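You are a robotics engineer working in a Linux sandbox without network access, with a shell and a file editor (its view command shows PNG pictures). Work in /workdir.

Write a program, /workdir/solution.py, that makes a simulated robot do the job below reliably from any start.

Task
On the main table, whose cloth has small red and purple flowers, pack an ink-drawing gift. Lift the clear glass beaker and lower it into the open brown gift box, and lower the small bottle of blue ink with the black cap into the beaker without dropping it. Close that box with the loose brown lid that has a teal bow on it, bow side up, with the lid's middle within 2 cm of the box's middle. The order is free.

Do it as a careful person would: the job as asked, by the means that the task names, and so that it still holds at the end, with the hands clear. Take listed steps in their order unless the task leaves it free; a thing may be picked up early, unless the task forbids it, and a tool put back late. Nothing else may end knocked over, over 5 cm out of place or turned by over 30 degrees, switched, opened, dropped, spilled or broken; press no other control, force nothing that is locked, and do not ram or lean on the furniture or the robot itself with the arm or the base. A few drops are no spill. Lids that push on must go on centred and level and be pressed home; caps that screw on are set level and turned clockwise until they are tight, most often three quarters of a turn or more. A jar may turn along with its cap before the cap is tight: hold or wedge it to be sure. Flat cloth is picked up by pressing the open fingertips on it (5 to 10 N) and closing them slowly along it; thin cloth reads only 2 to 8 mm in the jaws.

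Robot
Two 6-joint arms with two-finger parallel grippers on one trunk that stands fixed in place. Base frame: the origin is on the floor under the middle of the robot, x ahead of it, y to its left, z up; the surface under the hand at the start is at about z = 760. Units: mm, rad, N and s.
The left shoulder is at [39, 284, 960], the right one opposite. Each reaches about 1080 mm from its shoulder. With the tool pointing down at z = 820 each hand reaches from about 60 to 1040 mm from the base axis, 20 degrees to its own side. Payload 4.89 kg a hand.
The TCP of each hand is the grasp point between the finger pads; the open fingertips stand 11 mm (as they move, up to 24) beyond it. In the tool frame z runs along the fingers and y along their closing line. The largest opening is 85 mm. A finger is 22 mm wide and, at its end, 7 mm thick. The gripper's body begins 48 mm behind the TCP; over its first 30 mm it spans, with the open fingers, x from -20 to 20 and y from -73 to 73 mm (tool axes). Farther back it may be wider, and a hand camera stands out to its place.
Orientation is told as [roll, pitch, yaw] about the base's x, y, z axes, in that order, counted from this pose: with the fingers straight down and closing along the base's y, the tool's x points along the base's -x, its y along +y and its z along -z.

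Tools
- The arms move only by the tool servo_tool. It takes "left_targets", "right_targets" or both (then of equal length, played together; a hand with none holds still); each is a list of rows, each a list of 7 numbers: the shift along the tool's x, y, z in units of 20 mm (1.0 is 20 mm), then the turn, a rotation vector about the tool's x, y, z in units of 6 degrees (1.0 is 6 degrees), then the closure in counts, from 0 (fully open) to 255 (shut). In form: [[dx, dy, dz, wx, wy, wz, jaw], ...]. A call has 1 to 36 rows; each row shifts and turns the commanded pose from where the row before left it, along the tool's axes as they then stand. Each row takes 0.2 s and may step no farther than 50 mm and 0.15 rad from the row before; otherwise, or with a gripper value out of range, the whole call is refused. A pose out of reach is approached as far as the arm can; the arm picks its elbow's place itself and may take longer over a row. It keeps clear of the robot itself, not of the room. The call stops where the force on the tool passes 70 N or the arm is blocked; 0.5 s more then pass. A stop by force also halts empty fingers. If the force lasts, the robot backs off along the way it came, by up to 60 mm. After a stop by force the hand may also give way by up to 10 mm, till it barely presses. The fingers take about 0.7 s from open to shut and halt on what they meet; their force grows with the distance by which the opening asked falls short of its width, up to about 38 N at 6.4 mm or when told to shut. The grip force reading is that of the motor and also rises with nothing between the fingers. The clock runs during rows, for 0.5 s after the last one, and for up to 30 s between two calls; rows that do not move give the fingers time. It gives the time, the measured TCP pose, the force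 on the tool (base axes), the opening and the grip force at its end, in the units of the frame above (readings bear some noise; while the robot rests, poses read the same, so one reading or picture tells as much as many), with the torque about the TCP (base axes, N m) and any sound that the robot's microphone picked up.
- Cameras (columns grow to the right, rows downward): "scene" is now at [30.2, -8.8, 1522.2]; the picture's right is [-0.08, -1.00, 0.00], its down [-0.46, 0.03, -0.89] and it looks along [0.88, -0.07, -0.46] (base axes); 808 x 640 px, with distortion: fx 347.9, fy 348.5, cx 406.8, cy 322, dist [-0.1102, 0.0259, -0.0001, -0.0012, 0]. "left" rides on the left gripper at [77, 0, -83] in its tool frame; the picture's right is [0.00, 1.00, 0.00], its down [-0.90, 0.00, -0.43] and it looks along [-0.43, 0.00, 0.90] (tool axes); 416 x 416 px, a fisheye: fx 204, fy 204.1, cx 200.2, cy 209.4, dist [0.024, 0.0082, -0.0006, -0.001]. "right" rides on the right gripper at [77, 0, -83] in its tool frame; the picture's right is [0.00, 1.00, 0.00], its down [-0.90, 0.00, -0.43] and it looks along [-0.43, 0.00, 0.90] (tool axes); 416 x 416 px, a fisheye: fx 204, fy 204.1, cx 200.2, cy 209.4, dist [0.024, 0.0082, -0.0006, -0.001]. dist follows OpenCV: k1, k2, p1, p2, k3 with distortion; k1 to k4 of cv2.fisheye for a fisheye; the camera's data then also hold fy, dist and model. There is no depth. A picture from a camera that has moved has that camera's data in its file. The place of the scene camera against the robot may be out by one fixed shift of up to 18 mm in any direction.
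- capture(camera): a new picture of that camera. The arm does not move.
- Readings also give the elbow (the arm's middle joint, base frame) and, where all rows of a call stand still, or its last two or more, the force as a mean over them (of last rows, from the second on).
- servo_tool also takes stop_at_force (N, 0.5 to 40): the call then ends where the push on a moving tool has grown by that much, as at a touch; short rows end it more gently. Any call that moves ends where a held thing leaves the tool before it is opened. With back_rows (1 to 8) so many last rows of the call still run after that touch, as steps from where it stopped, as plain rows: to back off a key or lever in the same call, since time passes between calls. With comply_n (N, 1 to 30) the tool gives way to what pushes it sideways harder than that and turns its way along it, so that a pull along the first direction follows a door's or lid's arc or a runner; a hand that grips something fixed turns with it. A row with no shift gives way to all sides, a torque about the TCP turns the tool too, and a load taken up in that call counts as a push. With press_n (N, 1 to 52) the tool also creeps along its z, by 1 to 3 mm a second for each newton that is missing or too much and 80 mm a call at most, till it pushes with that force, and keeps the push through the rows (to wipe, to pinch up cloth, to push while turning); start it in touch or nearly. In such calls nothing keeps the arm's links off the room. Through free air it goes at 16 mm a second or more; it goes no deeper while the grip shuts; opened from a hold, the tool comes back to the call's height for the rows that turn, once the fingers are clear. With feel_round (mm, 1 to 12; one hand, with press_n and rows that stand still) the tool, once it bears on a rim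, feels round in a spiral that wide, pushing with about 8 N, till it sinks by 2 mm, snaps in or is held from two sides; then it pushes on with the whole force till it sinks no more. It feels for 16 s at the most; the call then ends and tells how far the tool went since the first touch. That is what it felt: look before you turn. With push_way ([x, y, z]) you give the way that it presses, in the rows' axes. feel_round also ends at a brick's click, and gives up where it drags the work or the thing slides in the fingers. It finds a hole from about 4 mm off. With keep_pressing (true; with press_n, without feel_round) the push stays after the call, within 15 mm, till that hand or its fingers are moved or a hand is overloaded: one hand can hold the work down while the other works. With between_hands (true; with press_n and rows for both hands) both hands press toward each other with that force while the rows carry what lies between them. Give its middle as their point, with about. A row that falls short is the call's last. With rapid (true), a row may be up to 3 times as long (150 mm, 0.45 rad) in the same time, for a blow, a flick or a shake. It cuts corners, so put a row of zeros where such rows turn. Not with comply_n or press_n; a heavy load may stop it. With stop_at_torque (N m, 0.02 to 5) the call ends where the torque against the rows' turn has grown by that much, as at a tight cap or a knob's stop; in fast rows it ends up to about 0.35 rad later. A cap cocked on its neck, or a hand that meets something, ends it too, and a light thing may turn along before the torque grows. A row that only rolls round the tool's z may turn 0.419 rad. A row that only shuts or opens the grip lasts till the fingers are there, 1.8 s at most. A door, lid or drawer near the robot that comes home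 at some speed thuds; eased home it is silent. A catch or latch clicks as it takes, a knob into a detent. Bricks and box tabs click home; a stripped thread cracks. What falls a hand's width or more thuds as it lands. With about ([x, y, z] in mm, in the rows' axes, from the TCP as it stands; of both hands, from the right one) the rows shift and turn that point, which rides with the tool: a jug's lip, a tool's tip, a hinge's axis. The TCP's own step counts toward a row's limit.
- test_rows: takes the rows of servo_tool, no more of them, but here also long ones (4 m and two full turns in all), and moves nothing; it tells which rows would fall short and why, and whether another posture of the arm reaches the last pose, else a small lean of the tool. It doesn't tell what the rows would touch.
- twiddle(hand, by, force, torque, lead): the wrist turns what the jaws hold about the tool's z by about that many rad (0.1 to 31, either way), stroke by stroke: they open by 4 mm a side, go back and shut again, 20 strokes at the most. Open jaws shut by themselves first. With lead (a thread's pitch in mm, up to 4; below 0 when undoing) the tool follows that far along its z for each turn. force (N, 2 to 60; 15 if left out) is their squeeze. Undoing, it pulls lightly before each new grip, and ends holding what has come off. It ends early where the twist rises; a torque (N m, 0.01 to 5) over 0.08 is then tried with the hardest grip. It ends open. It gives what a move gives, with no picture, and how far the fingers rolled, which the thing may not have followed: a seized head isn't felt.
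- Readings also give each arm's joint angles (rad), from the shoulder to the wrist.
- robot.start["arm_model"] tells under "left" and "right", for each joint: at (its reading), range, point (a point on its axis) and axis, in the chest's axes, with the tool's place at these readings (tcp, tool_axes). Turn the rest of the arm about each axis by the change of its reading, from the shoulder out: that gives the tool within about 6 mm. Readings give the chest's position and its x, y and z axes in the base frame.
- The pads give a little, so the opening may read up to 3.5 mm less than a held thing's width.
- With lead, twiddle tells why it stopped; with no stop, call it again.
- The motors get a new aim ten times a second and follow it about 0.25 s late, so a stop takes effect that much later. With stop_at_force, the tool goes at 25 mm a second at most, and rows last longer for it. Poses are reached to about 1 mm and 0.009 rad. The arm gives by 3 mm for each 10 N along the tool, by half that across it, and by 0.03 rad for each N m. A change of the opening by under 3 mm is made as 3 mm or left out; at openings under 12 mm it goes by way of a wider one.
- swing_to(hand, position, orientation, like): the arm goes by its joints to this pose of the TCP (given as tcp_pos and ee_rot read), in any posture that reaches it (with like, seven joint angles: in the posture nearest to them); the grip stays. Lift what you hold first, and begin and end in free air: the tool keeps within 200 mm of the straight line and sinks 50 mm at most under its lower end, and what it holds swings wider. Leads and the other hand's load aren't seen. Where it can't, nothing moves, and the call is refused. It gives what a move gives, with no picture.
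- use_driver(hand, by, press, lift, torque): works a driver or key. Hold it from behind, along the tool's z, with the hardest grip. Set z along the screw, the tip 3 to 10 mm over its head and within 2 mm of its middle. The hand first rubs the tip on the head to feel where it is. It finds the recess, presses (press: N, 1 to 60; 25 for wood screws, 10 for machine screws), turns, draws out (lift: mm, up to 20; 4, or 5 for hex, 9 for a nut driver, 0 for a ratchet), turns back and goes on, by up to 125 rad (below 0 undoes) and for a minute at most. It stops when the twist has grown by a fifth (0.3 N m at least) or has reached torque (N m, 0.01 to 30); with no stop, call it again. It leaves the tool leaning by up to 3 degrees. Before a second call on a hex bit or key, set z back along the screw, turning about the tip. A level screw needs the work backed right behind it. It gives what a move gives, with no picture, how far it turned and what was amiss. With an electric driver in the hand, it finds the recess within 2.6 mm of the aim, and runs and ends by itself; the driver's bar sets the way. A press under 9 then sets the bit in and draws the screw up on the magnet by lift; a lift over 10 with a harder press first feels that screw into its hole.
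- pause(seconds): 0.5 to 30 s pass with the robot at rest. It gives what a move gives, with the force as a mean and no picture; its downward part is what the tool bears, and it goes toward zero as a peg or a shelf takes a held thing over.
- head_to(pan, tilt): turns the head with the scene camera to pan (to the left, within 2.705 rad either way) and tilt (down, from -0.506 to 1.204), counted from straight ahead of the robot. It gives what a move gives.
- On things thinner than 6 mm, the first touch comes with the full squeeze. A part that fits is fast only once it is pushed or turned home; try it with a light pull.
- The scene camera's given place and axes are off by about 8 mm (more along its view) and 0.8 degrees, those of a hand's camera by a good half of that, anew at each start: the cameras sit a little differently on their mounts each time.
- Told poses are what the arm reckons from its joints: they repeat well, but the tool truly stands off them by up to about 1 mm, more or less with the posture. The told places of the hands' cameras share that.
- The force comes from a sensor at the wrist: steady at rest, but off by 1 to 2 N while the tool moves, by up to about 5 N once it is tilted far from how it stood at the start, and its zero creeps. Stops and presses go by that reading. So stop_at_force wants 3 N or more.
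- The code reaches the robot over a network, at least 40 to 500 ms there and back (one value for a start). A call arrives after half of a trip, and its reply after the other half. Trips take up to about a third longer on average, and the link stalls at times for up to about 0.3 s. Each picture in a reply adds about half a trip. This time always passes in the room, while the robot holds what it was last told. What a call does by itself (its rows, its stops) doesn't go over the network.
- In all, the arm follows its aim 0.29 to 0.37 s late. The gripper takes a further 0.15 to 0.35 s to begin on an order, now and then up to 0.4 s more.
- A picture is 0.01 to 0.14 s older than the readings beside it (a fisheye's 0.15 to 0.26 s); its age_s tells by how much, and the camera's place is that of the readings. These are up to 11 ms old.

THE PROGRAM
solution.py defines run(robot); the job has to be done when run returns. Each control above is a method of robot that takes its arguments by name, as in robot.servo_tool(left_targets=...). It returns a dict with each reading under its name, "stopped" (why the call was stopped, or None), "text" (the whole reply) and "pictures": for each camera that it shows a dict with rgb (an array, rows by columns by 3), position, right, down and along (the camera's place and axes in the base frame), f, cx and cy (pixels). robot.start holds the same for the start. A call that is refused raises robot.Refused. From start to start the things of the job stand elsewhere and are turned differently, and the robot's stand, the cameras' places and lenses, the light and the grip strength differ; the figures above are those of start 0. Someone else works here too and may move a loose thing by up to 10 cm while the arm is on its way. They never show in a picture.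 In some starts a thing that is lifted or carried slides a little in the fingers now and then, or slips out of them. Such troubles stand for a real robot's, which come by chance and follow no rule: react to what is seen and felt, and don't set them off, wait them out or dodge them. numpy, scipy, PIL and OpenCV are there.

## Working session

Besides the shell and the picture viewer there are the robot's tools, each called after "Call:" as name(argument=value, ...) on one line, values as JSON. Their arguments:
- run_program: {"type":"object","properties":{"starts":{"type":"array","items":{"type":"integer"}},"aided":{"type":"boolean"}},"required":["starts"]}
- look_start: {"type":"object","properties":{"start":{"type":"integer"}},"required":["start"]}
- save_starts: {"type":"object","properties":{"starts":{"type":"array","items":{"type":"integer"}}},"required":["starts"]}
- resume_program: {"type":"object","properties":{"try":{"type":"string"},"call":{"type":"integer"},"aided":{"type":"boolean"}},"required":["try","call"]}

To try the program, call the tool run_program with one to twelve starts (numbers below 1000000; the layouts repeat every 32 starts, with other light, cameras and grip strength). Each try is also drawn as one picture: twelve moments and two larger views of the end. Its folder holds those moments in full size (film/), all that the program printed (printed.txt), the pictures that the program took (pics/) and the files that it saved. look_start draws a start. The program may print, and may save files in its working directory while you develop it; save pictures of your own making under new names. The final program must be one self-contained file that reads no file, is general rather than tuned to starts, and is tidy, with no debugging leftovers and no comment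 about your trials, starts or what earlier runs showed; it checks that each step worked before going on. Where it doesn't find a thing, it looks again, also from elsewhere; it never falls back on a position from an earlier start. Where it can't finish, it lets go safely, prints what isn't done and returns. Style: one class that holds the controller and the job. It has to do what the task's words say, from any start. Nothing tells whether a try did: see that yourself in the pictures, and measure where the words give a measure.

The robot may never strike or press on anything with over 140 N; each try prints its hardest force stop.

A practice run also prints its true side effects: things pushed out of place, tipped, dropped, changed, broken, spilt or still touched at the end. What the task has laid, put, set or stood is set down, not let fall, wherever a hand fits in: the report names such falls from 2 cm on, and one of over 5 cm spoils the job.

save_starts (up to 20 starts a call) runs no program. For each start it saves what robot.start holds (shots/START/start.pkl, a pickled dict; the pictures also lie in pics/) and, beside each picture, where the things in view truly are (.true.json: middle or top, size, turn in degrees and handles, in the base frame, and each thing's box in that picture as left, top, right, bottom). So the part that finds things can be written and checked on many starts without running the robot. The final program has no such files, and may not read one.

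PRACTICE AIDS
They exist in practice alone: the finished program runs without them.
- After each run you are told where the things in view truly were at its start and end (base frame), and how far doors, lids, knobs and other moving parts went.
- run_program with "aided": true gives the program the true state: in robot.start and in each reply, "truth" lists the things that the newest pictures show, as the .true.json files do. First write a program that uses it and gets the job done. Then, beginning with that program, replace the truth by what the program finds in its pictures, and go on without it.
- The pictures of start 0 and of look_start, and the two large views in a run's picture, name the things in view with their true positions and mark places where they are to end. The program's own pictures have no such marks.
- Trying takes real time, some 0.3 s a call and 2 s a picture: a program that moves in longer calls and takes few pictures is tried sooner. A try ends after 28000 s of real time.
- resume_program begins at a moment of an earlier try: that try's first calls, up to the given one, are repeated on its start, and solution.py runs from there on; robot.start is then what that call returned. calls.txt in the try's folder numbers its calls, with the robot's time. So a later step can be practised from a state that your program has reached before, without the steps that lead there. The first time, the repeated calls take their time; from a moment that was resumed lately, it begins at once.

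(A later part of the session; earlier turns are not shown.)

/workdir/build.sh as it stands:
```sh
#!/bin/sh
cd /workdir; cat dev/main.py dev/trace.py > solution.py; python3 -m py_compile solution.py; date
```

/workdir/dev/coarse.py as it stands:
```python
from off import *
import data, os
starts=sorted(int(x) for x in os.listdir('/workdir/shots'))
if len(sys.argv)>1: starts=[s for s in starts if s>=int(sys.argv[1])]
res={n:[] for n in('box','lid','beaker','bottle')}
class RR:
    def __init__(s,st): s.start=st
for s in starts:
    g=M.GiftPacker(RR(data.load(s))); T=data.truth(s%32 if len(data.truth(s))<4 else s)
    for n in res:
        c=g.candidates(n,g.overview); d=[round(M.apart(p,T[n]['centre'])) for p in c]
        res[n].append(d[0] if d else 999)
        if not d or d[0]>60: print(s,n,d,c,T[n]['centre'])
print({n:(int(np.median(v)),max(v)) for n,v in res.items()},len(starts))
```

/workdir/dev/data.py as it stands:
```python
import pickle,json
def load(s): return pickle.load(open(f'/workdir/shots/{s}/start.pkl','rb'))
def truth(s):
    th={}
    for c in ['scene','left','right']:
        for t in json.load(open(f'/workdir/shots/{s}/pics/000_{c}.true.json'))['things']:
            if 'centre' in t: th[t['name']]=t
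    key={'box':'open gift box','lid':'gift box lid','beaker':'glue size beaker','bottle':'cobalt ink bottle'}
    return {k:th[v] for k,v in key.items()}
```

Call:
save_starts(starts=[1000,1001,1002,1003,1004,1005,1006,1007,1008,1009,1010,1011,1012,1013,1014,1015,1016,1017,1018,1019])

```text
shots/1000: start.pkl, pics/000_scene.true.json, pics/000_right.true.json, pics/000_left.true.json
shots/1001: start.pkl, pics/000_scene.true.json, pics/000_right.true.json, pics/000_left.true.json
shots/1002: start.pkl, pics/000_scene.true.json, pics/000_right.true.json, pics/000_left.true.json
shots/1003: start.pkl, pics/000_scene.true.json, pics/000_right.true.json, pics/000_left.true.json
shots/1004: start.pkl, pics/000_scene.true.json, pics/000_right.true.json, pics/000_left.true.json
shots/1005: start.pkl, pics/000_scene.true.json, pics/000_right.true.json, pics/000_left.true.json
shots/1006: start.pkl, pics/000_scene.true.json, pics/000_right.true.json, pics/000_left.true.json
shots/1007: start.pkl, pics/000_scene.true.json, pics/000_right.true.json, pics/000_left.true.json
shots/1008: start.pkl, pics/000_scene.true.json, pics/000_right.true.json, pics/000_left.true.json
shots/1009: start.pkl, pics/000_scene.true.json, pics/000_right.true.json, pics/000_left.true.json
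shots/1010: start.pkl, pics/000_scene.true.json, pics/000_right.true.json, pics/000_left.true.json
shots/1011: start.pkl, pics/000_scene.true.json, pics/000_right.true.json, pics/000_left.true.json
shots/1012: start.pkl, pics/000_scene.true.json, pics/000_right.true.json, pics/000_left.true.json
shots/1013: start.pkl, pics/000_scene.true.json, pics/000_right.true.json, pics/000_left.true.json
shots/1014: start.pkl, pics/000_scene.true.json, pics/000_right.true.json, pics/000_left.true.json
shots/1015: start.pkl, pics/000_scene.true.json, pics/000_right.true.json, pics/000_left.true.json
shots/1016: start.pkl, pics/000_scene.true.json, pics/000_right.true.json, pics/000_left.true.json
shots/1017: start.pkl, pics/000_scene.true.json, pics/000_right.true.json, pics/000_left.true.json
shots/1018: start.pkl, pics/000_scene.true.json, pics/000_right.true.json, pics/000_left.true.json
shots/1019: start.pkl, pics/000_scene.true.json, pics/000_right.true.json, pics/000_left.true.json
```

Call:
save_starts(starts=[1020,1021,1022,1023,1024,1025,1026,1027,1028,1029,1030,1031,1032,1033,1034,1035,1036,1037,1039,1052])

```text
shots/1020: start.pkl, pics/000_scene.true.json, pics/000_right.true.json, pics/000_left.true.json
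shots/1021: start.pkl, pics/000_scene.true.json, pics/000_right.true.json, pics/000_left.true.json
shots/1022: start.pkl, pics/000_scene.true.json, pics/000_right.true.json, pics/000_left.true.json
shots/1023: start.pkl, pics/000_scene.true.json, pics/000_right.true.json, pics/000_left.true.json
shots/1024: start.pkl, pics/000_scene.true.json, pics/000_right.true.json, pics/000_left.true.json
shots/1025: start.pkl, pics/000_scene.true.json, pics/000_right.true.json, pics/000_left.true.json
shots/1026: start.pkl, pics/000_scene.true.json, pics/000_right.true.json, pics/000_left.true.json
shots/1027: start.pkl, pics/000_scene.true.json, pics/000_right.true.json, pics/000_left.true.json
shots/1028: start.pkl, pics/000_scene.true.json, pics/000_right.true.json, pics/000_left.true.json
shots/1029: start.pkl, pics/000_scene.true.json, pics/000_right.true.json, pics/000_left.true.json
shots/1030: start.pkl, pics/000_scene.true.json, pics/000_right.true.json, pics/000_left.true.json
shots/1031: start.pkl, pics/000_scene.true.json, pics/000_right.true.json, pics/000_left.true.json
shots/1032: start.pkl, pics/000_scene.true.json, pics/000_right.true.json, pics/000_left.true.json
shots/1033: start.pkl, pics/000_scene.true.json, pics/000_right.true.json, pics/000_left.true.json
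shots/1034: start.pkl, pics/000_scene.true.json, pics/000_right.true.json, pics/000_left.true.json
shots/1035: start.pkl, pics/000_scene.true.json, pics/000_right.true.json, pics/000_left.true.json
shots/1036: start.pkl, pics/000_scene.true.json, pics/000_right.true.json, pics/000_left.true.json
shots/1037: start.pkl, pics/000_scene.true.json, pics/000_right.true.json, pics/000_left.true.json
shots/1039: start.pkl, pics/000_scene.true.json, pics/000_right.true.json, pics/000_left.true.json
shots/1052: start.pkl, pics/000_scene.true.json, pics/000_right.true.json, pics/000_left.true.json
```

```bash
cd /workdir/dev; python3 coarse.py 1000
```

```text
{'box': (16, 42), 'lid': (6, 28), 'beaker': (6, 15), 'bottle': (10, 33)} 40
```

```bash
cd /workdir; ./build.sh
```

```text
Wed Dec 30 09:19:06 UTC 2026
```

Call:
run_program(starts=[2072,2074,2078,2079,2051,2054,2048,2059,2053,2073])

```text
start 2072: the program ran to its end; ended at 346 s after 157 calls; force stops 0; side effects: none; picture: runs/015_start2072/film.png
truly, at the start (base frame, mm): glue size beaker middle [621.0, -114.0, 805.0], turned 54.0 degrees; cobalt ink bottle middle [517.0, -169.0, 799.0], turned 132.0 degrees; size beaker top [621.0, -114.0, 764.0], turned 54.0 degrees; gift box lid middle [819.0, -58.0, 776.0], turned -135.0 degrees; open gift box middle [1060.0, 80.0, 814.0], turned -26.0 degrees; block eraser middle [580.0, -269.0, 771.0], turned -65.0 degrees
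truly, at the end (base frame, mm): gift box lid middle [1060.0, 81.0, 868.0], turned 153.0 degrees; open gift box middle [1060.0, 80.0, 814.0], turned -26.0 degrees
Trouble: the beaker, as it is held, does not fit into the box
Trouble: the beaker, as it is held, does not fit into the box
Trouble: the beaker, as it is held, does not fit into the box
The gift is packed.

start 2074: the program ran to its end; ended at 190 s after 75 calls; force stops 0; side effects: none; picture: runs/015_start2074/film.png
truly, at the start (base frame, mm): glue size beaker middle [900.0, -149.0, 805.0], turned -61.0 degrees; cobalt ink bottle middle [655.0, -116.0, 799.0], turned 102.0 degrees; size beaker top [900.0, -149.0, 764.0], turned -61.0 degrees; gift box lid middle [841.0, 20.0, 776.0], turned -135.0 degrees; open gift box middle [1050.0, 115.0, 814.0], turned 131.0 degrees; block eraser middle [580.0, -269.0, 771.0], turned -65.0 degrees
truly, at the end (base frame, mm): gift box lid middle [1050.0, 115.0, 868.0], turned 131.0 degrees; open gift box middle [1050.0, 115.0, 814.0], turned 131.0 degrees
The gift is packed.

start 2078: the program ran to its end; ended at 170 s after 73 calls; force stops 0; side effects: none; picture: runs/015_start2078/film.png
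truly, at the start (base frame, mm): glue size beaker middle [655.0, -309.0, 805.0], turned -168.0 degrees; cobalt ink bottle middle [529.0, -58.0, 799.0], turned 27.0 degrees; size beaker top [655.0, -309.0, 764.0], turned -168.0 degrees; gift box lid middle [795.0, -88.0, 776.0], turned -135.0 degrees; open gift box middle [976.0, 198.0, 814.0], turned -135.0 degrees; block eraser middle [544.0, -233.0, 771.0], turned -65.0 degrees; silk flower sprig middle [870.0, -304.0, 780.0], turned -125.0 degrees
truly, at the end (base frame, mm): gift box lid middle [978.0, 198.0, 868.0], turned -134.0 degrees; open gift box middle [976.0, 198.0, 814.0], turned -135.0 degrees
The gift is packed.

start 2079: the program ran to its end; ended at 149 s after 74 calls; force stops 0; side effects: none; picture: runs/015_start2079/film.png
truly, at the start (base frame, mm): glue size beaker middle [639.0, -199.0, 805.0], turned -40.0 degrees; cobalt ink bottle middle [614.0, -105.0, 799.0], turned 48.0 degrees; size beaker top [639.0, -199.0, 764.0], turned -40.0 degrees; gift box lid middle [718.0, 42.0, 776.0], turned -135.0 degrees; open gift box middle [890.0, 163.0, 814.0], turned -9.0 degrees; block eraser middle [509.0, -269.0, 771.0], turned -65.0 degrees
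truly, at the end (base frame, mm): gift box lid middle [891.0, 162.0, 868.0], turned 172.0 degrees; open gift box middle [890.0, 163.0, 814.0], turned -9.0 degrees
The gift is packed.

start 2051: the program ran to its end; ended at 211 s after 102 calls; force stops 0; side effects: none; picture: runs/015_start2051/film.png
truly, at the start (base frame, mm): glue size beaker middle [783.0, -134.0, 805.0], turned -59.0 degrees; cobalt ink bottle middle [566.0, -132.0, 799.0], turned -109.0 degrees; size beaker top [783.0, -134.0, 764.0], turned -59.0 degrees; gift box lid middle [697.0, 136.0, 776.0], turned -135.0 degrees; open gift box middle [934.0, 211.0, 814.0], turned 134.0 degrees; block eraser middle [509.0, -198.0, 771.0], turned -65.0 degrees
truly, at the end (base frame, mm): gift box lid middle [933.0, 213.0, 868.0], turned -45.0 degrees; open gift box middle [934.0, 211.0, 814.0], turned 134.0 degrees
Trouble: the beaker was never where it had just been seen
The gift is packed.

start 2054: the program ran to its end; ended at 147 s after 74 calls; force stops 0; side effects: none; picture: runs/015_start2054/film.png
truly, at the start (base frame, mm): glue size beaker middle [673.0, -141.0, 805.0], turned 111.0 degrees; cobalt ink bottle middle [598.0, -283.0, 799.0], turned 59.0 degrees; size beaker top [673.0, -141.0, 764.0], turned 111.0 degrees; gift box lid middle [658.0, 49.0, 776.0], turned -135.0 degrees; open gift box middle [940.0, 163.0, 814.0], turned -135.0 degrees; block eraser middle [509.0, -269.0, 771.0], turned -65.0 degrees; silk flower sprig middle [834.0, -339.0, 780.0], turned -125.0 degrees
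truly, at the end (base frame, mm): gift box lid middle [941.0, 162.0, 868.0], turned -135.0 degrees; open gift box middle [940.0, 163.0, 814.0], turned -135.0 degrees
The gift is packed.

start 2048: the program ran to its end; ended at 150 s after 73 calls; force stops 0; side effects: none; picture: runs/015_start2048/film.png
truly, at the start (base frame, mm): glue size beaker middle [769.0, -158.0, 805.0], turned -131.0 degrees; cobalt ink bottle middle [726.0, -35.0, 799.0], turned -109.0 degrees; size beaker top [769.0, -158.0, 764.0], turned -131.0 degrees; gift box lid middle [767.0, 185.0, 776.0], turned -135.0 degrees; open gift box middle [976.0, 198.0, 814.0], turned -135.0 degrees; block eraser middle [544.0, -233.0, 771.0], turned -65.0 degrees
truly, at the end (base frame, mm): gift box lid middle [978.0, 197.0, 868.0], turned -134.0 degrees; open gift box middle [976.0, 197.0, 814.0], turned -134.0 degrees
The gift is packed.

start 2059: the program ran to its end; ended at 168 s after 74 calls; force stops 0; side effects: none; picture: runs/015_start2059/film.png
truly, at the start (base frame, mm): glue size beaker middle [563.0, -8.0, 805.0], turned -94.0 degrees; cobalt ink bottle middle [890.0, -109.0, 799.0], turned 102.0 degrees; size beaker top [563.0, -8.0, 764.0], turned -94.0 degrees; gift box lid middle [851.0, 62.0, 776.0], turned -135.0 degrees; open gift box middle [1068.0, 126.0, 814.0], turned 48.0 degrees; block eraser middle [580.0, -198.0, 771.0], turned -65.0 degrees
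truly, at the end (base frame, mm): gift box lid middle [1068.0, 126.0, 868.0], turned -131.0 degrees; open gift box middle [1068.0, 126.0, 814.0], turned 48.0 degrees
The gift is packed.

start 2053: the program ran to its end; ended at 147 s after 74 calls; force stops 0; side effects: none; picture: runs/015_start2053/film.png
truly, at the start (base frame, mm): glue size beaker middle [692.0, -258.0, 805.0], turned -48.0 degrees; cobalt ink bottle middle [506.0, -177.0, 799.0], turned 14.0 degrees; size beaker top [692.0, -258.0, 764.0], turned -48.0 degrees; gift box lid middle [827.0, 30.0, 776.0], turned -135.0 degrees; open gift box middle [1044.0, 80.0, 814.0], turned -130.0 degrees; block eraser middle [580.0, -269.0, 771.0], turned -65.0 degrees; silk flower sprig middle [905.0, -339.0, 780.0], turned -125.0 degrees
truly, at the end (base frame, mm): gift box lid middle [1045.0, 81.0, 868.0], turned -130.0 degrees; open gift box middle [1044.0, 80.0, 814.0], turned -130.0 degrees
The gift is packed.

start 2073: the program ran to its end; ended at 235 s after 119 calls; force stops 0; side effects: none; picture: runs/015_start2073/film.png
truly, at the start (base frame, mm): glue size beaker middle [646.0, 62.0, 805.0], turned 164.0 degrees; cobalt ink bottle middle [626.0, -249.0, 799.0], turned 43.0 degrees; size beaker top [646.0, 62.0, 764.0], turned 164.0 degrees; gift box lid middle [1046.0, 132.0, 776.0], turned -135.0 degrees; open gift box middle [885.0, 263.0, 814.0], turned 131.0 degrees; block eraser middle [545.0, -233.0, 771.0], turned -65.0 degrees; silk flower sprig middle [870.0, -304.0, 780.0], turned -125.0 degrees
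truly, at the end (base frame, mm): glue size beaker middle [896.0, 256.0, 809.0], turned 156.0 degrees; cobalt ink bottle middle [897.0, 257.0, 807.0], turned 38.0 degrees; gift box lid middle [1070.0, 215.0, 776.0], turned -133.0 degrees; open gift box middle [881.0, 264.0, 814.0], turned 132.0 degrees
Trouble: the fingers met something on their way down to the lid
Trouble: the fingers met something on their way down to the lid
Trouble: the fingers met something on their way down to the lid
Trouble: the fingers met something on their way down to the lid
Trouble: the fingers met something on their way down to the lid
Trouble: the fingers met something on their way down to the lid
Not done: lid onto box.
```

```bash
cd /workdir; grep -B14 -m1 "Trouble" runs/015_start2073/trace.txt | cut -c1-200; grep "measure lid" runs/015_start2073/trace.txt | head -3; echo; grep -v "^    t=\|  pic" runs/015_start2072/trace.txt | grep -A30 -m1 plan_beaker | grep "plan_\|load\|Trouble\|box" | cut -c1-150; echo;  grep -v "^    t=" runs/015_start2051/trace.txt | grep -A32 -m1 plan_beaker | paste - - | cut -c1-170
```

```text
    t=123.4 l n=36 [873.6, 182.4, 928.1] gap 66.0 F [-1.7, 0.2, -0.4] 
    t=127.7 l n=18 [1037.0, 133.4, 837.5] gap 66.0 F [-2.6, -2.0, -2.2] 
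  pic 19
  measure lid [1060.3  191.3   46.6] sup [0.0, 0.46, 1.01] 
    t=131.0 l n=12 [955.5, 185.7, 917.9] gap 85.1 F [-1.3, -0.7, -1.7] 
  pic 20
  measure lid [1067.7  215.7   46.5] sup [0.0, 0.99] 
plan_lid ('left',) [np.float64(36.3), array([-206.6,   34. ,    0. ]), np.float64(-121.8)] 0.1s
    t=139.2 l n=36 [917.3, 236.1, 927.8] gap 66.0 F [2.5, -1.3, -0.3] 
    t=143.3 l n=17 [1060.7, 218.7, 837.8] gap 66.0 F [-1.2, -2.5, -1.2] 
  pic 21
  measure lid [1067.8  216.3   46.6] sup [1.02] 
    t=144.5 l n=2 [1061.6, 220.0, 828.5] gap 66.0 F [-1.6, -2.5, -1.8] 
    t=145.7 l n=6 [1061.7, 219.7, 826.4] gap 66.0 F [-0.9, -2.4, -2.6] stopped in row 3 (left hand): the force on the tool changed by as much as was asked; the commanded pose now lies on the row's lin
Trouble: the fingers met something on their way down to the lid
  measure lid [1044.3  133.7   44.9] sup [0.0, 1.0] 
  measure lid [1060.3  191.3   46.6] sup [0.0, 0.46, 1.01] 
  measure lid [1067.7  215.7   46.5] sup [0.0, 0.99] 

plan_beaker ('left',) [np.float64(75.8), array([105.6,  46. ,  -1. ]), np.float64(130.3)] 0.9s
  load beaker [ 625.2 -113.6  784.8    0.3   -0.3    0. ] -> [ 625.2 -113.6  784.8    0.3   -0.3    0. ] support 0.45 3 
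  load beaker [1067.9   90.5  882.     0.4   -0.2   25.1] -> [1069.3   89.9  883.     0.4   -0.2   25.1] support 0.53 3 
  measure box None sup [0.58, 0.58] 
  load beaker [899.5 312.6 942.4   0.4  -0.1  25. ] -> [898.2 313.8 948.6   0.4  -0.1  25. ] support 0.61 3 
  measure box [1064.9   81.4  153.3] sup [0.88] 
Trouble: the beaker, as it is held, does not fit into the box
  measure box [1062.1   81.2  154.1] sup [0.99] 
  measure box [1062.1   81.4  154. ] sup [0.99] 
plan_beaker ('left',) [np.float64(75.9), array([115.6,  46. ,  -1. ]), np.float64(130.3)] 0.9s
  load beaker [ 626.1 -114.5  785.7   -0.1    0.3    0.3] -> [ 626.3 -112.7  794.4   -0.1    0.3    0.3] support 0.61 3 
Trouble: the beaker, as it is held, does not fit into the box
  measure box [1062.    81.2  154. ] sup [0.99] 
  measure box [1061.9   81.3  154. ] sup [0.99] 
plan_beaker ('left',) [np.float64(75.6), array([115.7,  46. ,  -1. ]), np.float64(130.3)] 0.8s
  load beaker [ 630.  -115.   784.8    0.5    0.     0.3] -> [ 629.8 -113.7  792.5    0.5    0.     0.3] support 0.55 3 
Trouble: the beaker, as it is held, does not fit into the box
  measure box [1061.8   81.3  154. ] sup [0.99] 

plan_beaker ('left',) [np.float64(12.3), array([71.5,  0. , -1. ]), np.float64(65.6)] 0.7s	  pic 14
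  measure beaker [ 792.2 -104.7    0. ] sup [0.75, 0.75, 0.8, 0.21, 0.13, 0.17] 	  pic 15
  measure beaker [ 784.4 -135.1    0. ] sup [0.15, 0.92] 	  measure bottle [ 785.4 -134.9    0. ] sup [0.92] 
plan_beaker ('left',) [np.float64(11.8), array([71.5,  0. , -1. ]), np.float64(65.6)] 0.6s	  pic 16
  measure beaker [ 792.3 -103.9    0. ] sup [0.72, 0.72, 0.77, 0.19, 0.14, 0.16] 	  pic 17
  measure beaker [ 784.  -135.1    0. ] sup [0.18, 0.87] 	  measure bottle [ 785.  -134.9    0. ] sup [0.92] 
plan_beaker ('left',) [np.float64(11.8), array([71.5,  0. , -1. ]), np.float64(65.6)] 0.8s	  pic 18
  measure beaker [ 792.4 -103.9    0. ] sup [0.72, 0.72, 0.75, 0.15, 0.13, 0.22] 	  pic 19
  measure beaker [ 784.1 -135.3    0. ] sup [0.2, 0.85, 0.32, 0.31, 0.32, 0.32] 	  measure bottle [ 785.2 -135.     0. ] sup [0.91] 
plan_beaker ('left',) [np.float64(11.8), array([71.5,  0. , -1. ]), np.float64(65.6)] 0.6s	  pic 20
  measure beaker [ 793.1 -104.     0. ] sup [0.71, 0.71, 0.73, 0.19, 0.13, 0.19] 	Trouble: the beaker was never where it had just been seen
  pic 21	  measure box [934.8 211.1 134.3] sup [1.0] 
  measure rim None sup [0.0] 	  pic 22
  measure beaker [ 781.8 -134.6    0. ] sup [0.18, 0.97] 	  measure bottle [ 782.6 -134.2    0. ] sup [0.93] 
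  pic 23	  measure box [934.9 211.2 134.3] sup [1.0] 
  pic 24	  measure beaker [ 784.9 -134.7    0. ] sup [1.0] 
  measure bottle [ 785.7 -134.8    0. ] sup [1.0] 	
```

View /workdir/runs/015_start2073/film.png

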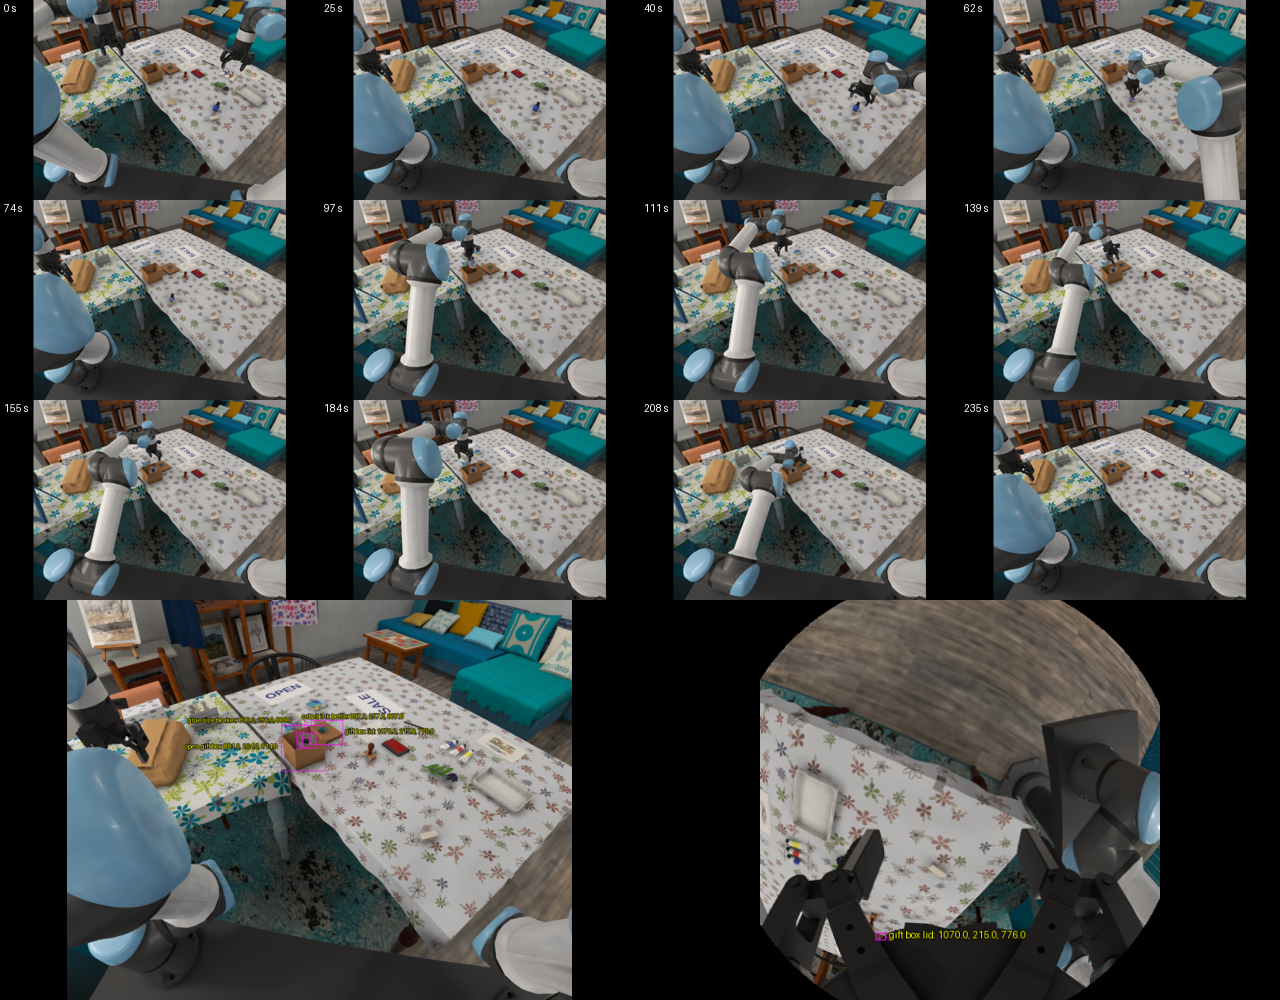

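```bash
cd /workdir && wc -l dev/main.py && sed -n 1,380p dev/main.py
```

```text
1111 dev/main.py
"""Packs an ink-drawing gift: bottle into the beaker, beaker into the box, lid onto the box.

Lengths are in mm and angles in degrees, in the base frame; joint angles are in rad. The pose of a
thing is [x, y, z, roll, pitch, yaw] of the middle of its underside. Boxes stand up to the end of
the arm's reach, so the hand leans outward as far as it has to. The bottle is held by its cap, the
beaker by its wall (which leaves the fingers room in the box) and the lid by its bow.
"""
from itertools import islice

import cv2
import numpy as np
from scipy.optimize import least_squares
from scipy.spatial.transform import Rotation

UP = np.array([0.0, 0.0, 1.0])
TOOL_DOWN = np.diag([-1.0, 1.0, -1.0])
SIDE = {"left": 1.0, "right": -1.0}

# The arm and the hand.
BASE_X, BASE_Y = 60.0, 420.0
UPPER_ARM, FOREARM, WRIST_ASIDE, WRIST_OUT, TOOL_LENGTH = 425.0, 392.0, 134.0, 100.0, 242.0
CAMERA_IN_TOOL = np.array([77.0, 0.0, -83.0])
CAMERA_AXES = np.array([[0.0, 1.0, 0.0], [-0.902, 0.0, -0.431], [-0.431, 0.0, 0.902]]).T
OPEN = 85.0

# The table and the things on it.
TABLE = 760.0
BOX, BOX_WALL, BOX_FLOOR = np.array([140.0, 115.0, 108.0]), 2.0, 4.0
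LID, LID_SKIRT, BOW_HEIGHT = np.array([146.0, 121.0, 18.0]), 16.0, 15.0
BEAKER_HEIGHT, BEAKER_RIM, BEAKER_FOOT, BEAKER_FLOOR, DISC_RADIUS = 90.0, 40.0, 33.0, 4.0, 30.5
BOTTLE_HEIGHT, BOTTLE_RADIUS, CAP_RADIUS, CAP_FOOT = 78.0, 18.5, 10.5, 52.0
BOX_TOP = TABLE + BOX[2]
LID_SEAT = BOX_TOP - LID_SKIRT
CRUISE = BOX_TOP + 60.0

# Per thing: opening on the way down, least and greatest opening when held, opening to let go.
GRIP = {"bottle": (50.0, 17.0, 26.0, 29.0), "beaker": (18.0, 2.0, 10.0, 15.0), "lid": (66.0, 24.0, 44.0, 56.0)}

# The part of the table plane that is searched, as a grid.
CELL = 5.0
GRID = np.stack(np.meshgrid(np.arange(250.0, 1300.0, CELL), np.arange(-750.0, 1150.0, CELL), indexing="ij"), -1)


def turn(axes, degrees):
    return Rotation.from_euler(axes, degrees, degrees=True).as_matrix()


def attitude(yaw, lean=0.0, roll=0.0):
    """Tool axes for a hand that points down, then leans about its closing line and rolls across it."""
    return turn("yxz", [lean, roll, yaw]) @ TOOL_DOWN


def wrap(angle, period=360.0):
    return (angle + period / 2) % period - period / 2


def bearing(vector):
    return np.degrees(np.arctan2(vector[1], vector[0]))


def camera_side(axes):
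    """The level direction in which the camera stands out from a tool."""
    return turn("z", bearing(axes[:, 0]))[:, 0]


def ramp(value, low, high):
    return np.clip((value - low) / (high - low), 0.0, 1.0)


def softened(errors, scale):
    """Errors whose squares grow only slowly beyond the scale, so that outliers count for little."""
    return np.sign(errors) * scale * np.sqrt(np.log1p((errors / scale) ** 2))


def ring(radius, z, count=36):
    angle = np.arange(count) * 2 * np.pi / count
    return np.c_[radius * np.cos(angle), radius * np.sin(angle), np.full(count, z)]


def cuboid(size):
    return np.array([[x, y, z] for x in (-0.5, 0.5) for y in (-0.5, 0.5) for z in (0, 1)]) * size


def placed(points, pose):
    return points @ turn("xyz", pose[3:]).T + pose[:3]


def standing(xy, z=TABLE, yaw=0.0):
    return np.array([xy[0], xy[1], z, 0.0, 0.0, yaw])


def apart(a, b):
    return float(np.hypot(a[0] - b[0], a[1] - b[1]))


# Per thing: the convex part whose outline is fitted, its colour, and the colour whose step marks its edge.
OUTLINE = {
    "box": (cuboid(BOX), "brown", "warmth"),
    "lid": (cuboid(LID), "brown", "warmth"),
    "beaker": (ring(DISC_RADIUS, BEAKER_FLOOR), "beige", "yellowness"),
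    "bottle": (np.r_[ring(CAP_RADIUS, CAP_FOOT), ring(CAP_RADIUS, BOTTLE_HEIGHT)], "black", "darkness"),
    "rim": (ring(BEAKER_RIM + 0.7, BEAKER_HEIGHT), "paleness", "paleness"),
}

# Per thing that is carried: the convex part that hides what lies behind it.
BULK = {
    "lid": cuboid(LID + 4.0),
    "beaker": np.r_[ring(BEAKER_FOOT, 0.0), ring(22.0, BOTTLE_HEIGHT)],
    "bottle": np.r_[ring(BOTTLE_RADIUS, 0.0), ring(BOTTLE_RADIUS, CAP_FOOT), ring(CAP_RADIUS, BOTTLE_HEIGHT)],
}


class GiftPacker:
    """The controller and the job. A step that fails raises RuntimeError and is then tried afresh."""

    def __init__(self, robot):
        self.robot = robot
        self.state = dict(robot.start)
        self.opening = {hand: OPEN for hand in SIDE}
        self.mount = {camera: np.zeros(6) for camera in ("scene", *SIDE)}
        self.cloth_marks = {hand: [] for hand in SIDE}
        self.parked = set()
        self.things = {}
        self.load = None
        self.latest = None
        self.left_to_do = ["bottle into beaker", "beaker into box", "lid onto box"]
        self.overview = [self.develop(camera, picture) for camera, picture in robot.start["pictures"].items()]

    # ------------------------------------------------------------------ kinematics

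    def pose(self, hand):
        axes = Rotation.from_euler("xyz", self.state[hand + "_ee_rot"]).as_matrix() @ TOOL_DOWN
        return np.array(self.state[hand + "_tcp_pos"], float), axes

    def gap(self, hand):
        return self.state[hand + "_finger_gap"]

    def base(self, hand):
        return np.array(self.state["chest position"]) + [BASE_X, SIDE[hand] * BASE_Y, 0.0]

    def solve(self, hand, position, axes):
        """The elbow-up posture for a tool pose: reach to spare, the arm's heading, the last joint, the wrist."""
        side, base, along = SIDE[hand], self.base(hand), axes[:, 2]
        centre = position - TOOL_LENGTH * along - base
        heading = np.arctan2(centre[1], centre[0]) + side * np.arcsin(
            WRIST_ASIDE / max(np.hypot(centre[0], centre[1]), WRIST_ASIDE))
        ahead = np.array([np.cos(heading), np.sin(heading), 0.0])
        across = np.array([-ahead[1], ahead[0], 0.0])
        out = (along @ ahead) * UP - along[2] * ahead
        out /= np.linalg.norm(out)
        knuckle = centre - WRIST_OUT * out
        return {
            "spare": UPPER_ARM + FOREARM - np.hypot(knuckle @ ahead, knuckle[2]),
            "heading": np.degrees(heading),
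            "spin": np.degrees(np.arctan2(-axes[:, 1] @ out, -axes[:, 0] @ out)),
            "wrist": base + np.array([centre, knuckle, knuckle + side * WRIST_ASIDE * across]),
        }

    def strain(self, hand, position, axes, rise=0.0):
        """A cost for standing at a pose and rising straight from it; infinite where the arm cannot."""
        cost = 0.0
        for height in {0.0, rise}:
            arm = self.solve(hand, position + height * UP, axes)
            if not 4.0 < arm["spare"] < 600.0 or abs(arm["spin"]) > 169.0:
                return np.inf
            cost = max(cost, 14.0 * ramp(arm["spare"], 22.0, 4.0) + 3.0 * ramp(abs(arm["spin"]), 155.0, 169.0))
        return cost

    @staticmethod
    def fingertip(gap):
        """How far the fingertips stand beyond the TCP; they swing forward as they shut."""
        return np.sqrt(57.5 ** 2 - (gap / 2 - 5.7) ** 2) - 33.0

    def hand_parts(self, gap):
        """The hand as convex point sets in tool axes: the fingers' pieces first, the body last."""
        tip, pad = self.fingertip(gap), gap / 2
        pieces = (
            [(11, pad, tip), (11, pad + 7.5, tip), (11, pad + 12, tip - 8), (11, pad + 15, tip - 22), (11, pad, tip - 22)],
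            [(11, pad, tip - 22), (11, pad + 15, tip - 22), (13.5, pad + 29, tip - 41), (13.5, pad + 33, tip - 51),
             (12, 68, -64 - 0.28 * gap), (20, 10, -70), (20, pad + 1, tip - 42), (20, pad + 12, tip - 40)],
        )
        parts = []
        for piece in pieces:
            corners = np.array(piece, float)
            edge = np.linspace(corners, np.roll(corners, -1, 0), 3, endpoint=False).reshape(-1, 3)
            parts += [np.r_[edge * [1, side, 1], edge * [-1, side, 1]] for side in (-1, 1)]
        housings = [(x, y, z) for y in (-20, 0, 20) for x, z in
                    ((-32, -70), (-53, -70), (-56, -127), (55, -85), (80, -72), (97, -108))]
        return parts + [np.r_[ring(38, -85, 12), ring(38, -140, 12), housings]]

    def box_clearance(self, points):
        """Distance of points from the box's walls, with all that lies below them; negative beside the box."""
        box = self.things["box"]
        local = (points - box[:3]) @ turn("z", box[5])
        beyond = np.abs(local[..., :2]) - (BOX[:2] - BOX_WALL) / 2
        signed = np.linalg.norm(np.maximum(beyond, 0), axis=-1) + np.minimum(beyond.max(-1), 0)
        above = np.maximum(local[..., 2] - BOX[2], 0)
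        return np.hypot(np.maximum(np.abs(signed) - BOX_WALL / 2, 0), above), signed > 0, above > 0

    def crowding(self, hand, position, axes, gap, but):
        """A cost for how near the hand and the wrist come to the known things, but for those named."""
        points = np.concatenate(self.hand_parts(gap)) @ axes.T + position
        radii = np.r_[np.zeros(len(points)), np.full(3, 60.0)]
        points = np.r_[points, self.solve(hand, position, axes)["wrist"]]
        room = np.inf
        if "box" not in but and "box" in self.things:
            distance, outside, above = self.box_clearance(points)
            room = (np.where(outside | above, distance, -distance) - radii).min()
        for name, radius, height in (("beaker", BEAKER_RIM, BEAKER_HEIGHT), ("bottle", BOTTLE_RADIUS, BOTTLE_HEIGHT)):
            if name not in but and name in self.things:
                offset = points - self.things[name][:3]
                distance = np.hypot(np.maximum(np.hypot(offset[:, 0], offset[:, 1]) - radius, 0),
                                    np.maximum(offset[:, 2] - height, 0))
                room = min(room, (distance - radii).min())
        return np.inf if room < 5.0 else 25.0 * ramp(room, 30.0, 5.0)

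    # ------------------------------------------------------------------ motion

    def follow(self, hand, poses, **options):
        """Servo through tool poses, one a row. Returns why the arm stopped early, or None."""
        jaw = 255.0 * (1.0 - self.opening[hand] / OPEN)
        for first in range(0, len(poses), 36):
            position, axes = self.pose(hand)
            rows = []
            for goal, goal_axes in poses[first:first + 36]:
                shift = axes.T @ (goal - position) / 20.0
                twist = Rotation.from_matrix(axes.T @ goal_axes).as_rotvec(degrees=True) / 6.0
                rows.append([float(value) for value in (*shift, *twist, jaw)])
                position, axes = goal, goal_axes
            reply = self.robot.servo_tool(**{hand + "_targets": rows}, **options)
            self.state.update(reply)
            if reply["stopped"]:
                return reply["stopped"]
        return None

    @staticmethod
    def line(start, goal, step):
        """Poses from start to goal, at most step mm and 7 degrees apart."""
        twist = Rotation.from_matrix(start[1].T @ goal[1]).as_rotvec()
        count = int(max(np.linalg.norm(goal[0] - start[0]) / step, np.linalg.norm(twist) / 0.12)) + 1
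        return [(start[0] + (goal[0] - start[0]) * part, start[1] @ Rotation.from_rotvec(twist * part).as_matrix())
                for part in np.arange(1, count + 1) / count]

    def within_reach(self, hand, position, axes):
        """The position, drawn in toward the arm's base until the arm reaches it."""
        inward = (self.base(hand) - position) * [1, 1, 0]
        inward /= np.linalg.norm(inward)
        for _ in range(150):
            if self.solve(hand, position, axes)["spare"] > 3.0:
                break
            position = position + 3.0 * inward
        return position

    def arc(self, hand, start, goal, step):
        """Poses round the arm's base from start to goal. The lean turns with the hand, so a load stays upright."""
        base, ends = self.base(hand), []
        for position, axes in (start, goal):
            offset, arm, yaw = position - base, self.solve(hand, position, axes), bearing(-axes[:, 0])
            lean = Rotation.from_matrix(turn("z", -yaw) @ axes @ TOOL_DOWN).as_rotvec()
            unwound = arm["heading"] + arm["spin"]
            ends.append(np.array([np.hypot(offset[0], offset[1]), np.radians(bearing(offset)), position[2],
                                  unwound + wrap(yaw - unwound), *lean]))
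        change = ends[1] - ends[0]
        length = np.linalg.norm([change[0], change[1] * max(ends[0][0], ends[1][0]), change[2]])
        angle = np.hypot(np.radians(change[3]), np.linalg.norm(change[4:]))
        count = int(max(length / step, angle / 0.125)) + 1
        speeds = np.r_[0.5, np.ones(count - 1), 0.5]
        poses = [start]
        for part in np.cumsum(speeds) / speeds.sum():
            radius, round_base, z, yaw, *lean = ends[0] + change * part
            axes = turn("z", yaw) @ Rotation.from_rotvec(lean).as_matrix() @ TOOL_DOWN
            position = np.array([base[0] + radius * np.cos(round_base), base[1] + radius * np.sin(round_base), z])
            position = self.within_reach(hand, position, axes)
            poses += self.line(poses[-1], (position, axes), 48.0) if np.linalg.norm(position - poses[-1][0]) > 48.0 \
                else [(position, axes)]
        return poses[1:]

    def move(self, hand, position, axes, step=20.0):
        """A straight move through free air."""
        stopped = self.follow(hand, self.line(self.pose(hand), (position, axes), step) + [(position, axes)])
        if stopped:
            raise RuntimeError(stopped)

    def travel(self, hand, position, axes):
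        """Rise until the hand or its load is over all that stands on the table, go across and come down at the pose."""
        height, step = (self.over((BOX_TOP + 18.0) * UP, axes)[2], 26.0) if self.load else (CRUISE, 40.0)
        self.parked.discard(hand)
        here, here_axes = self.pose(hand)
        poses = []
        if apart(here, position) > 12.0 or np.trace(here_axes.T @ axes) < 2.98:
            start, goal = [(self.within_reach(hand, np.r_[p[:2], max(p[2], height)], a), a)
                           for p, a in ((here, here_axes), (position, axes))]
            if here[2] < height - 1.0:
                poses += self.line((here, here_axes), start, 0.7 * step) + [start]
            poses += self.arc(hand, start, goal, step)
        poses += self.line(poses[-1] if poses else (here, here_axes), (position, axes), 0.6 * step)
        stopped = self.follow(hand, poses + [(position, axes)])
        if stopped:
            raise RuntimeError(stopped)
        if self.off_course(hand, position, axes):
            self.move(hand, position, axes)
        if self.off_course(hand, position, axes):
            raise RuntimeError("the %s arm did not reach its pose" % hand)

    def off_course(self, hand, position, axes):
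        here, here_axes = self.pose(hand)
        return np.linalg.norm(here - position) > 3.0 or Rotation.from_matrix(here_axes.T @ axes).magnitude() > 0.02

    def feel_down(self, hand, position, axes, beyond=0.0, force=4.0):
        """Go gently to the pose, and so much lower, until something is touched. Returns whether it was."""
        near = (position + 5.0 * UP, axes) if beyond else (position, axes)
        poses = self.line(self.pose(hand), near, 4.5)
        if beyond:
            poses += self.line(near, (position - beyond * UP, axes), 2.0)
        stopped = self.follow(hand, poses, stop_at_force=force)
        if stopped and "force on the tool" not in stopped:
            raise RuntimeError(stopped)
        return bool(stopped)

    def grip(self, hand, opening):
        self.opening[hand] = opening
        self.follow(hand, [self.pose(hand)])

    def park(self, hand):
        if hand not in self.parked:
            self.travel(hand, np.array([390.0, SIDE[hand] * 570.0, TABLE + 360.0]), self.upright(hand))
            self.parked.add(hand)

    def upright(self, hand):
        """The hand pointing straight down, turned against the arm much as it is now."""
        return attitude(SIDE[hand] * 45.0 + np.clip(self.solve(hand, *self.pose(hand))["spin"], -150.0, 150.0))

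    def use(self, hand):
        """Make room for a hand to work."""
        self.park("left" if hand == "right" else "right")

    def nearest_hand(self, *places):
        return min(SIDE, key=lambda hand: max(apart(self.base(hand), place) for place in places))

    # ------------------------------------------------------------------ pictures

    def shoot(self, camera):
        return self.develop(camera, self.robot.capture(camera=camera)["pictures"][camera])

    def develop(self, camera, picture):
        """A picture with its camera's data, maps of the things' colours against the cloth, and the hand masked."""
        view = dict(picture, camera=camera, axes=np.array([picture[key] for key in ("right", "down", "along")]).T)
        rgb = cv2.GaussianBlur(picture["rgb"].astype(np.float32), (0, 0), 0.7) + 1.0
        pale = rgb[rgb.min(2) > 0.75 * rgb.max(2)]
        light = pale.sum(1)
        rgb /= np.median(pale[light > 0.82 * np.percentile(light, 96)], 0)
        red, green, blue = rgb.transpose(2, 0, 1)
        top, least = rgb.max(2), rgb.min(2)
        warm, hue = (red - blue) / red, (green - blue) / np.maximum(red - blue, 0.01)
        view.update(
            shade=ramp(top, 0.85, 0.6), warmth=red - blue, yellowness=1.5 * np.maximum(green - blue, 0.0),
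            darkness=-blue, paleness=0.8 * np.sqrt(blue) + 0.2,
            cloth=ramp(least, 0.55, 0.65) * ramp(least / top, 0.8, 0.88),
            brown=ramp(warm, 0.3, 0.42) * ramp(hue, 0.17, 0.27) * ramp(hue, 0.68, 0.58) * ramp(red, 0.05, 0.09),
            beige=ramp(warm, 0.04, 0.12) * ramp(warm, 0.54, 0.46) * ramp(green, 0.55, 0.68)
            * ramp(hue, 0.42, 0.56) * ramp(hue, 1.1, 0.92),
            teal=ramp((np.minimum(green, blue) - red) / top, 0.1, 0.3) * ramp(np.abs(green - blue) / top, 0.35, 0.2),
            ink=ramp((blue - green) / top, 0.22, 0.36) * ramp((green - red) / top, -0.02, 0.06),
            black=ramp(top, 0.52, 0.36) * ramp(top - least, 0.24, 0.12),
        )
        view["blue"] = view["ink"] * ramp(blue, 0.2, 0.35)
        view["clear"] = np.ones(top.shape, np.float32)
        if camera in SIDE:
            rim = cv2.morphologyEx((picture["rgb"].max(2) < 12).astype(np.uint8), cv2.MORPH_OPEN, np.ones((11, 11)))
            view["clear"] -= cv2.dilate(rim, np.ones((9, 9)))
            position, axes = self.pose(camera)
            for part in self.hand_parts(self.gap(camera))[:-1] + [cuboid([40.0, 80.0, 30.0]) - 88.0 * UP]:
                self.hide(view, part @ axes.T + position)
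        return view

    def hide(self, view, points):
        """Mark what lies behind a convex body as not to be seen in a picture."""
        mixed = (points[:, None] + points[::max(1, len(points) // 8)]).reshape(-1, 3) / 2
        hull = cv2.convexHull(self.project(view, np.r_[points, mixed]).round().astype(np.int32))
        cv2.fillConvexPoly(view["clear"], hull, 0.0)
```

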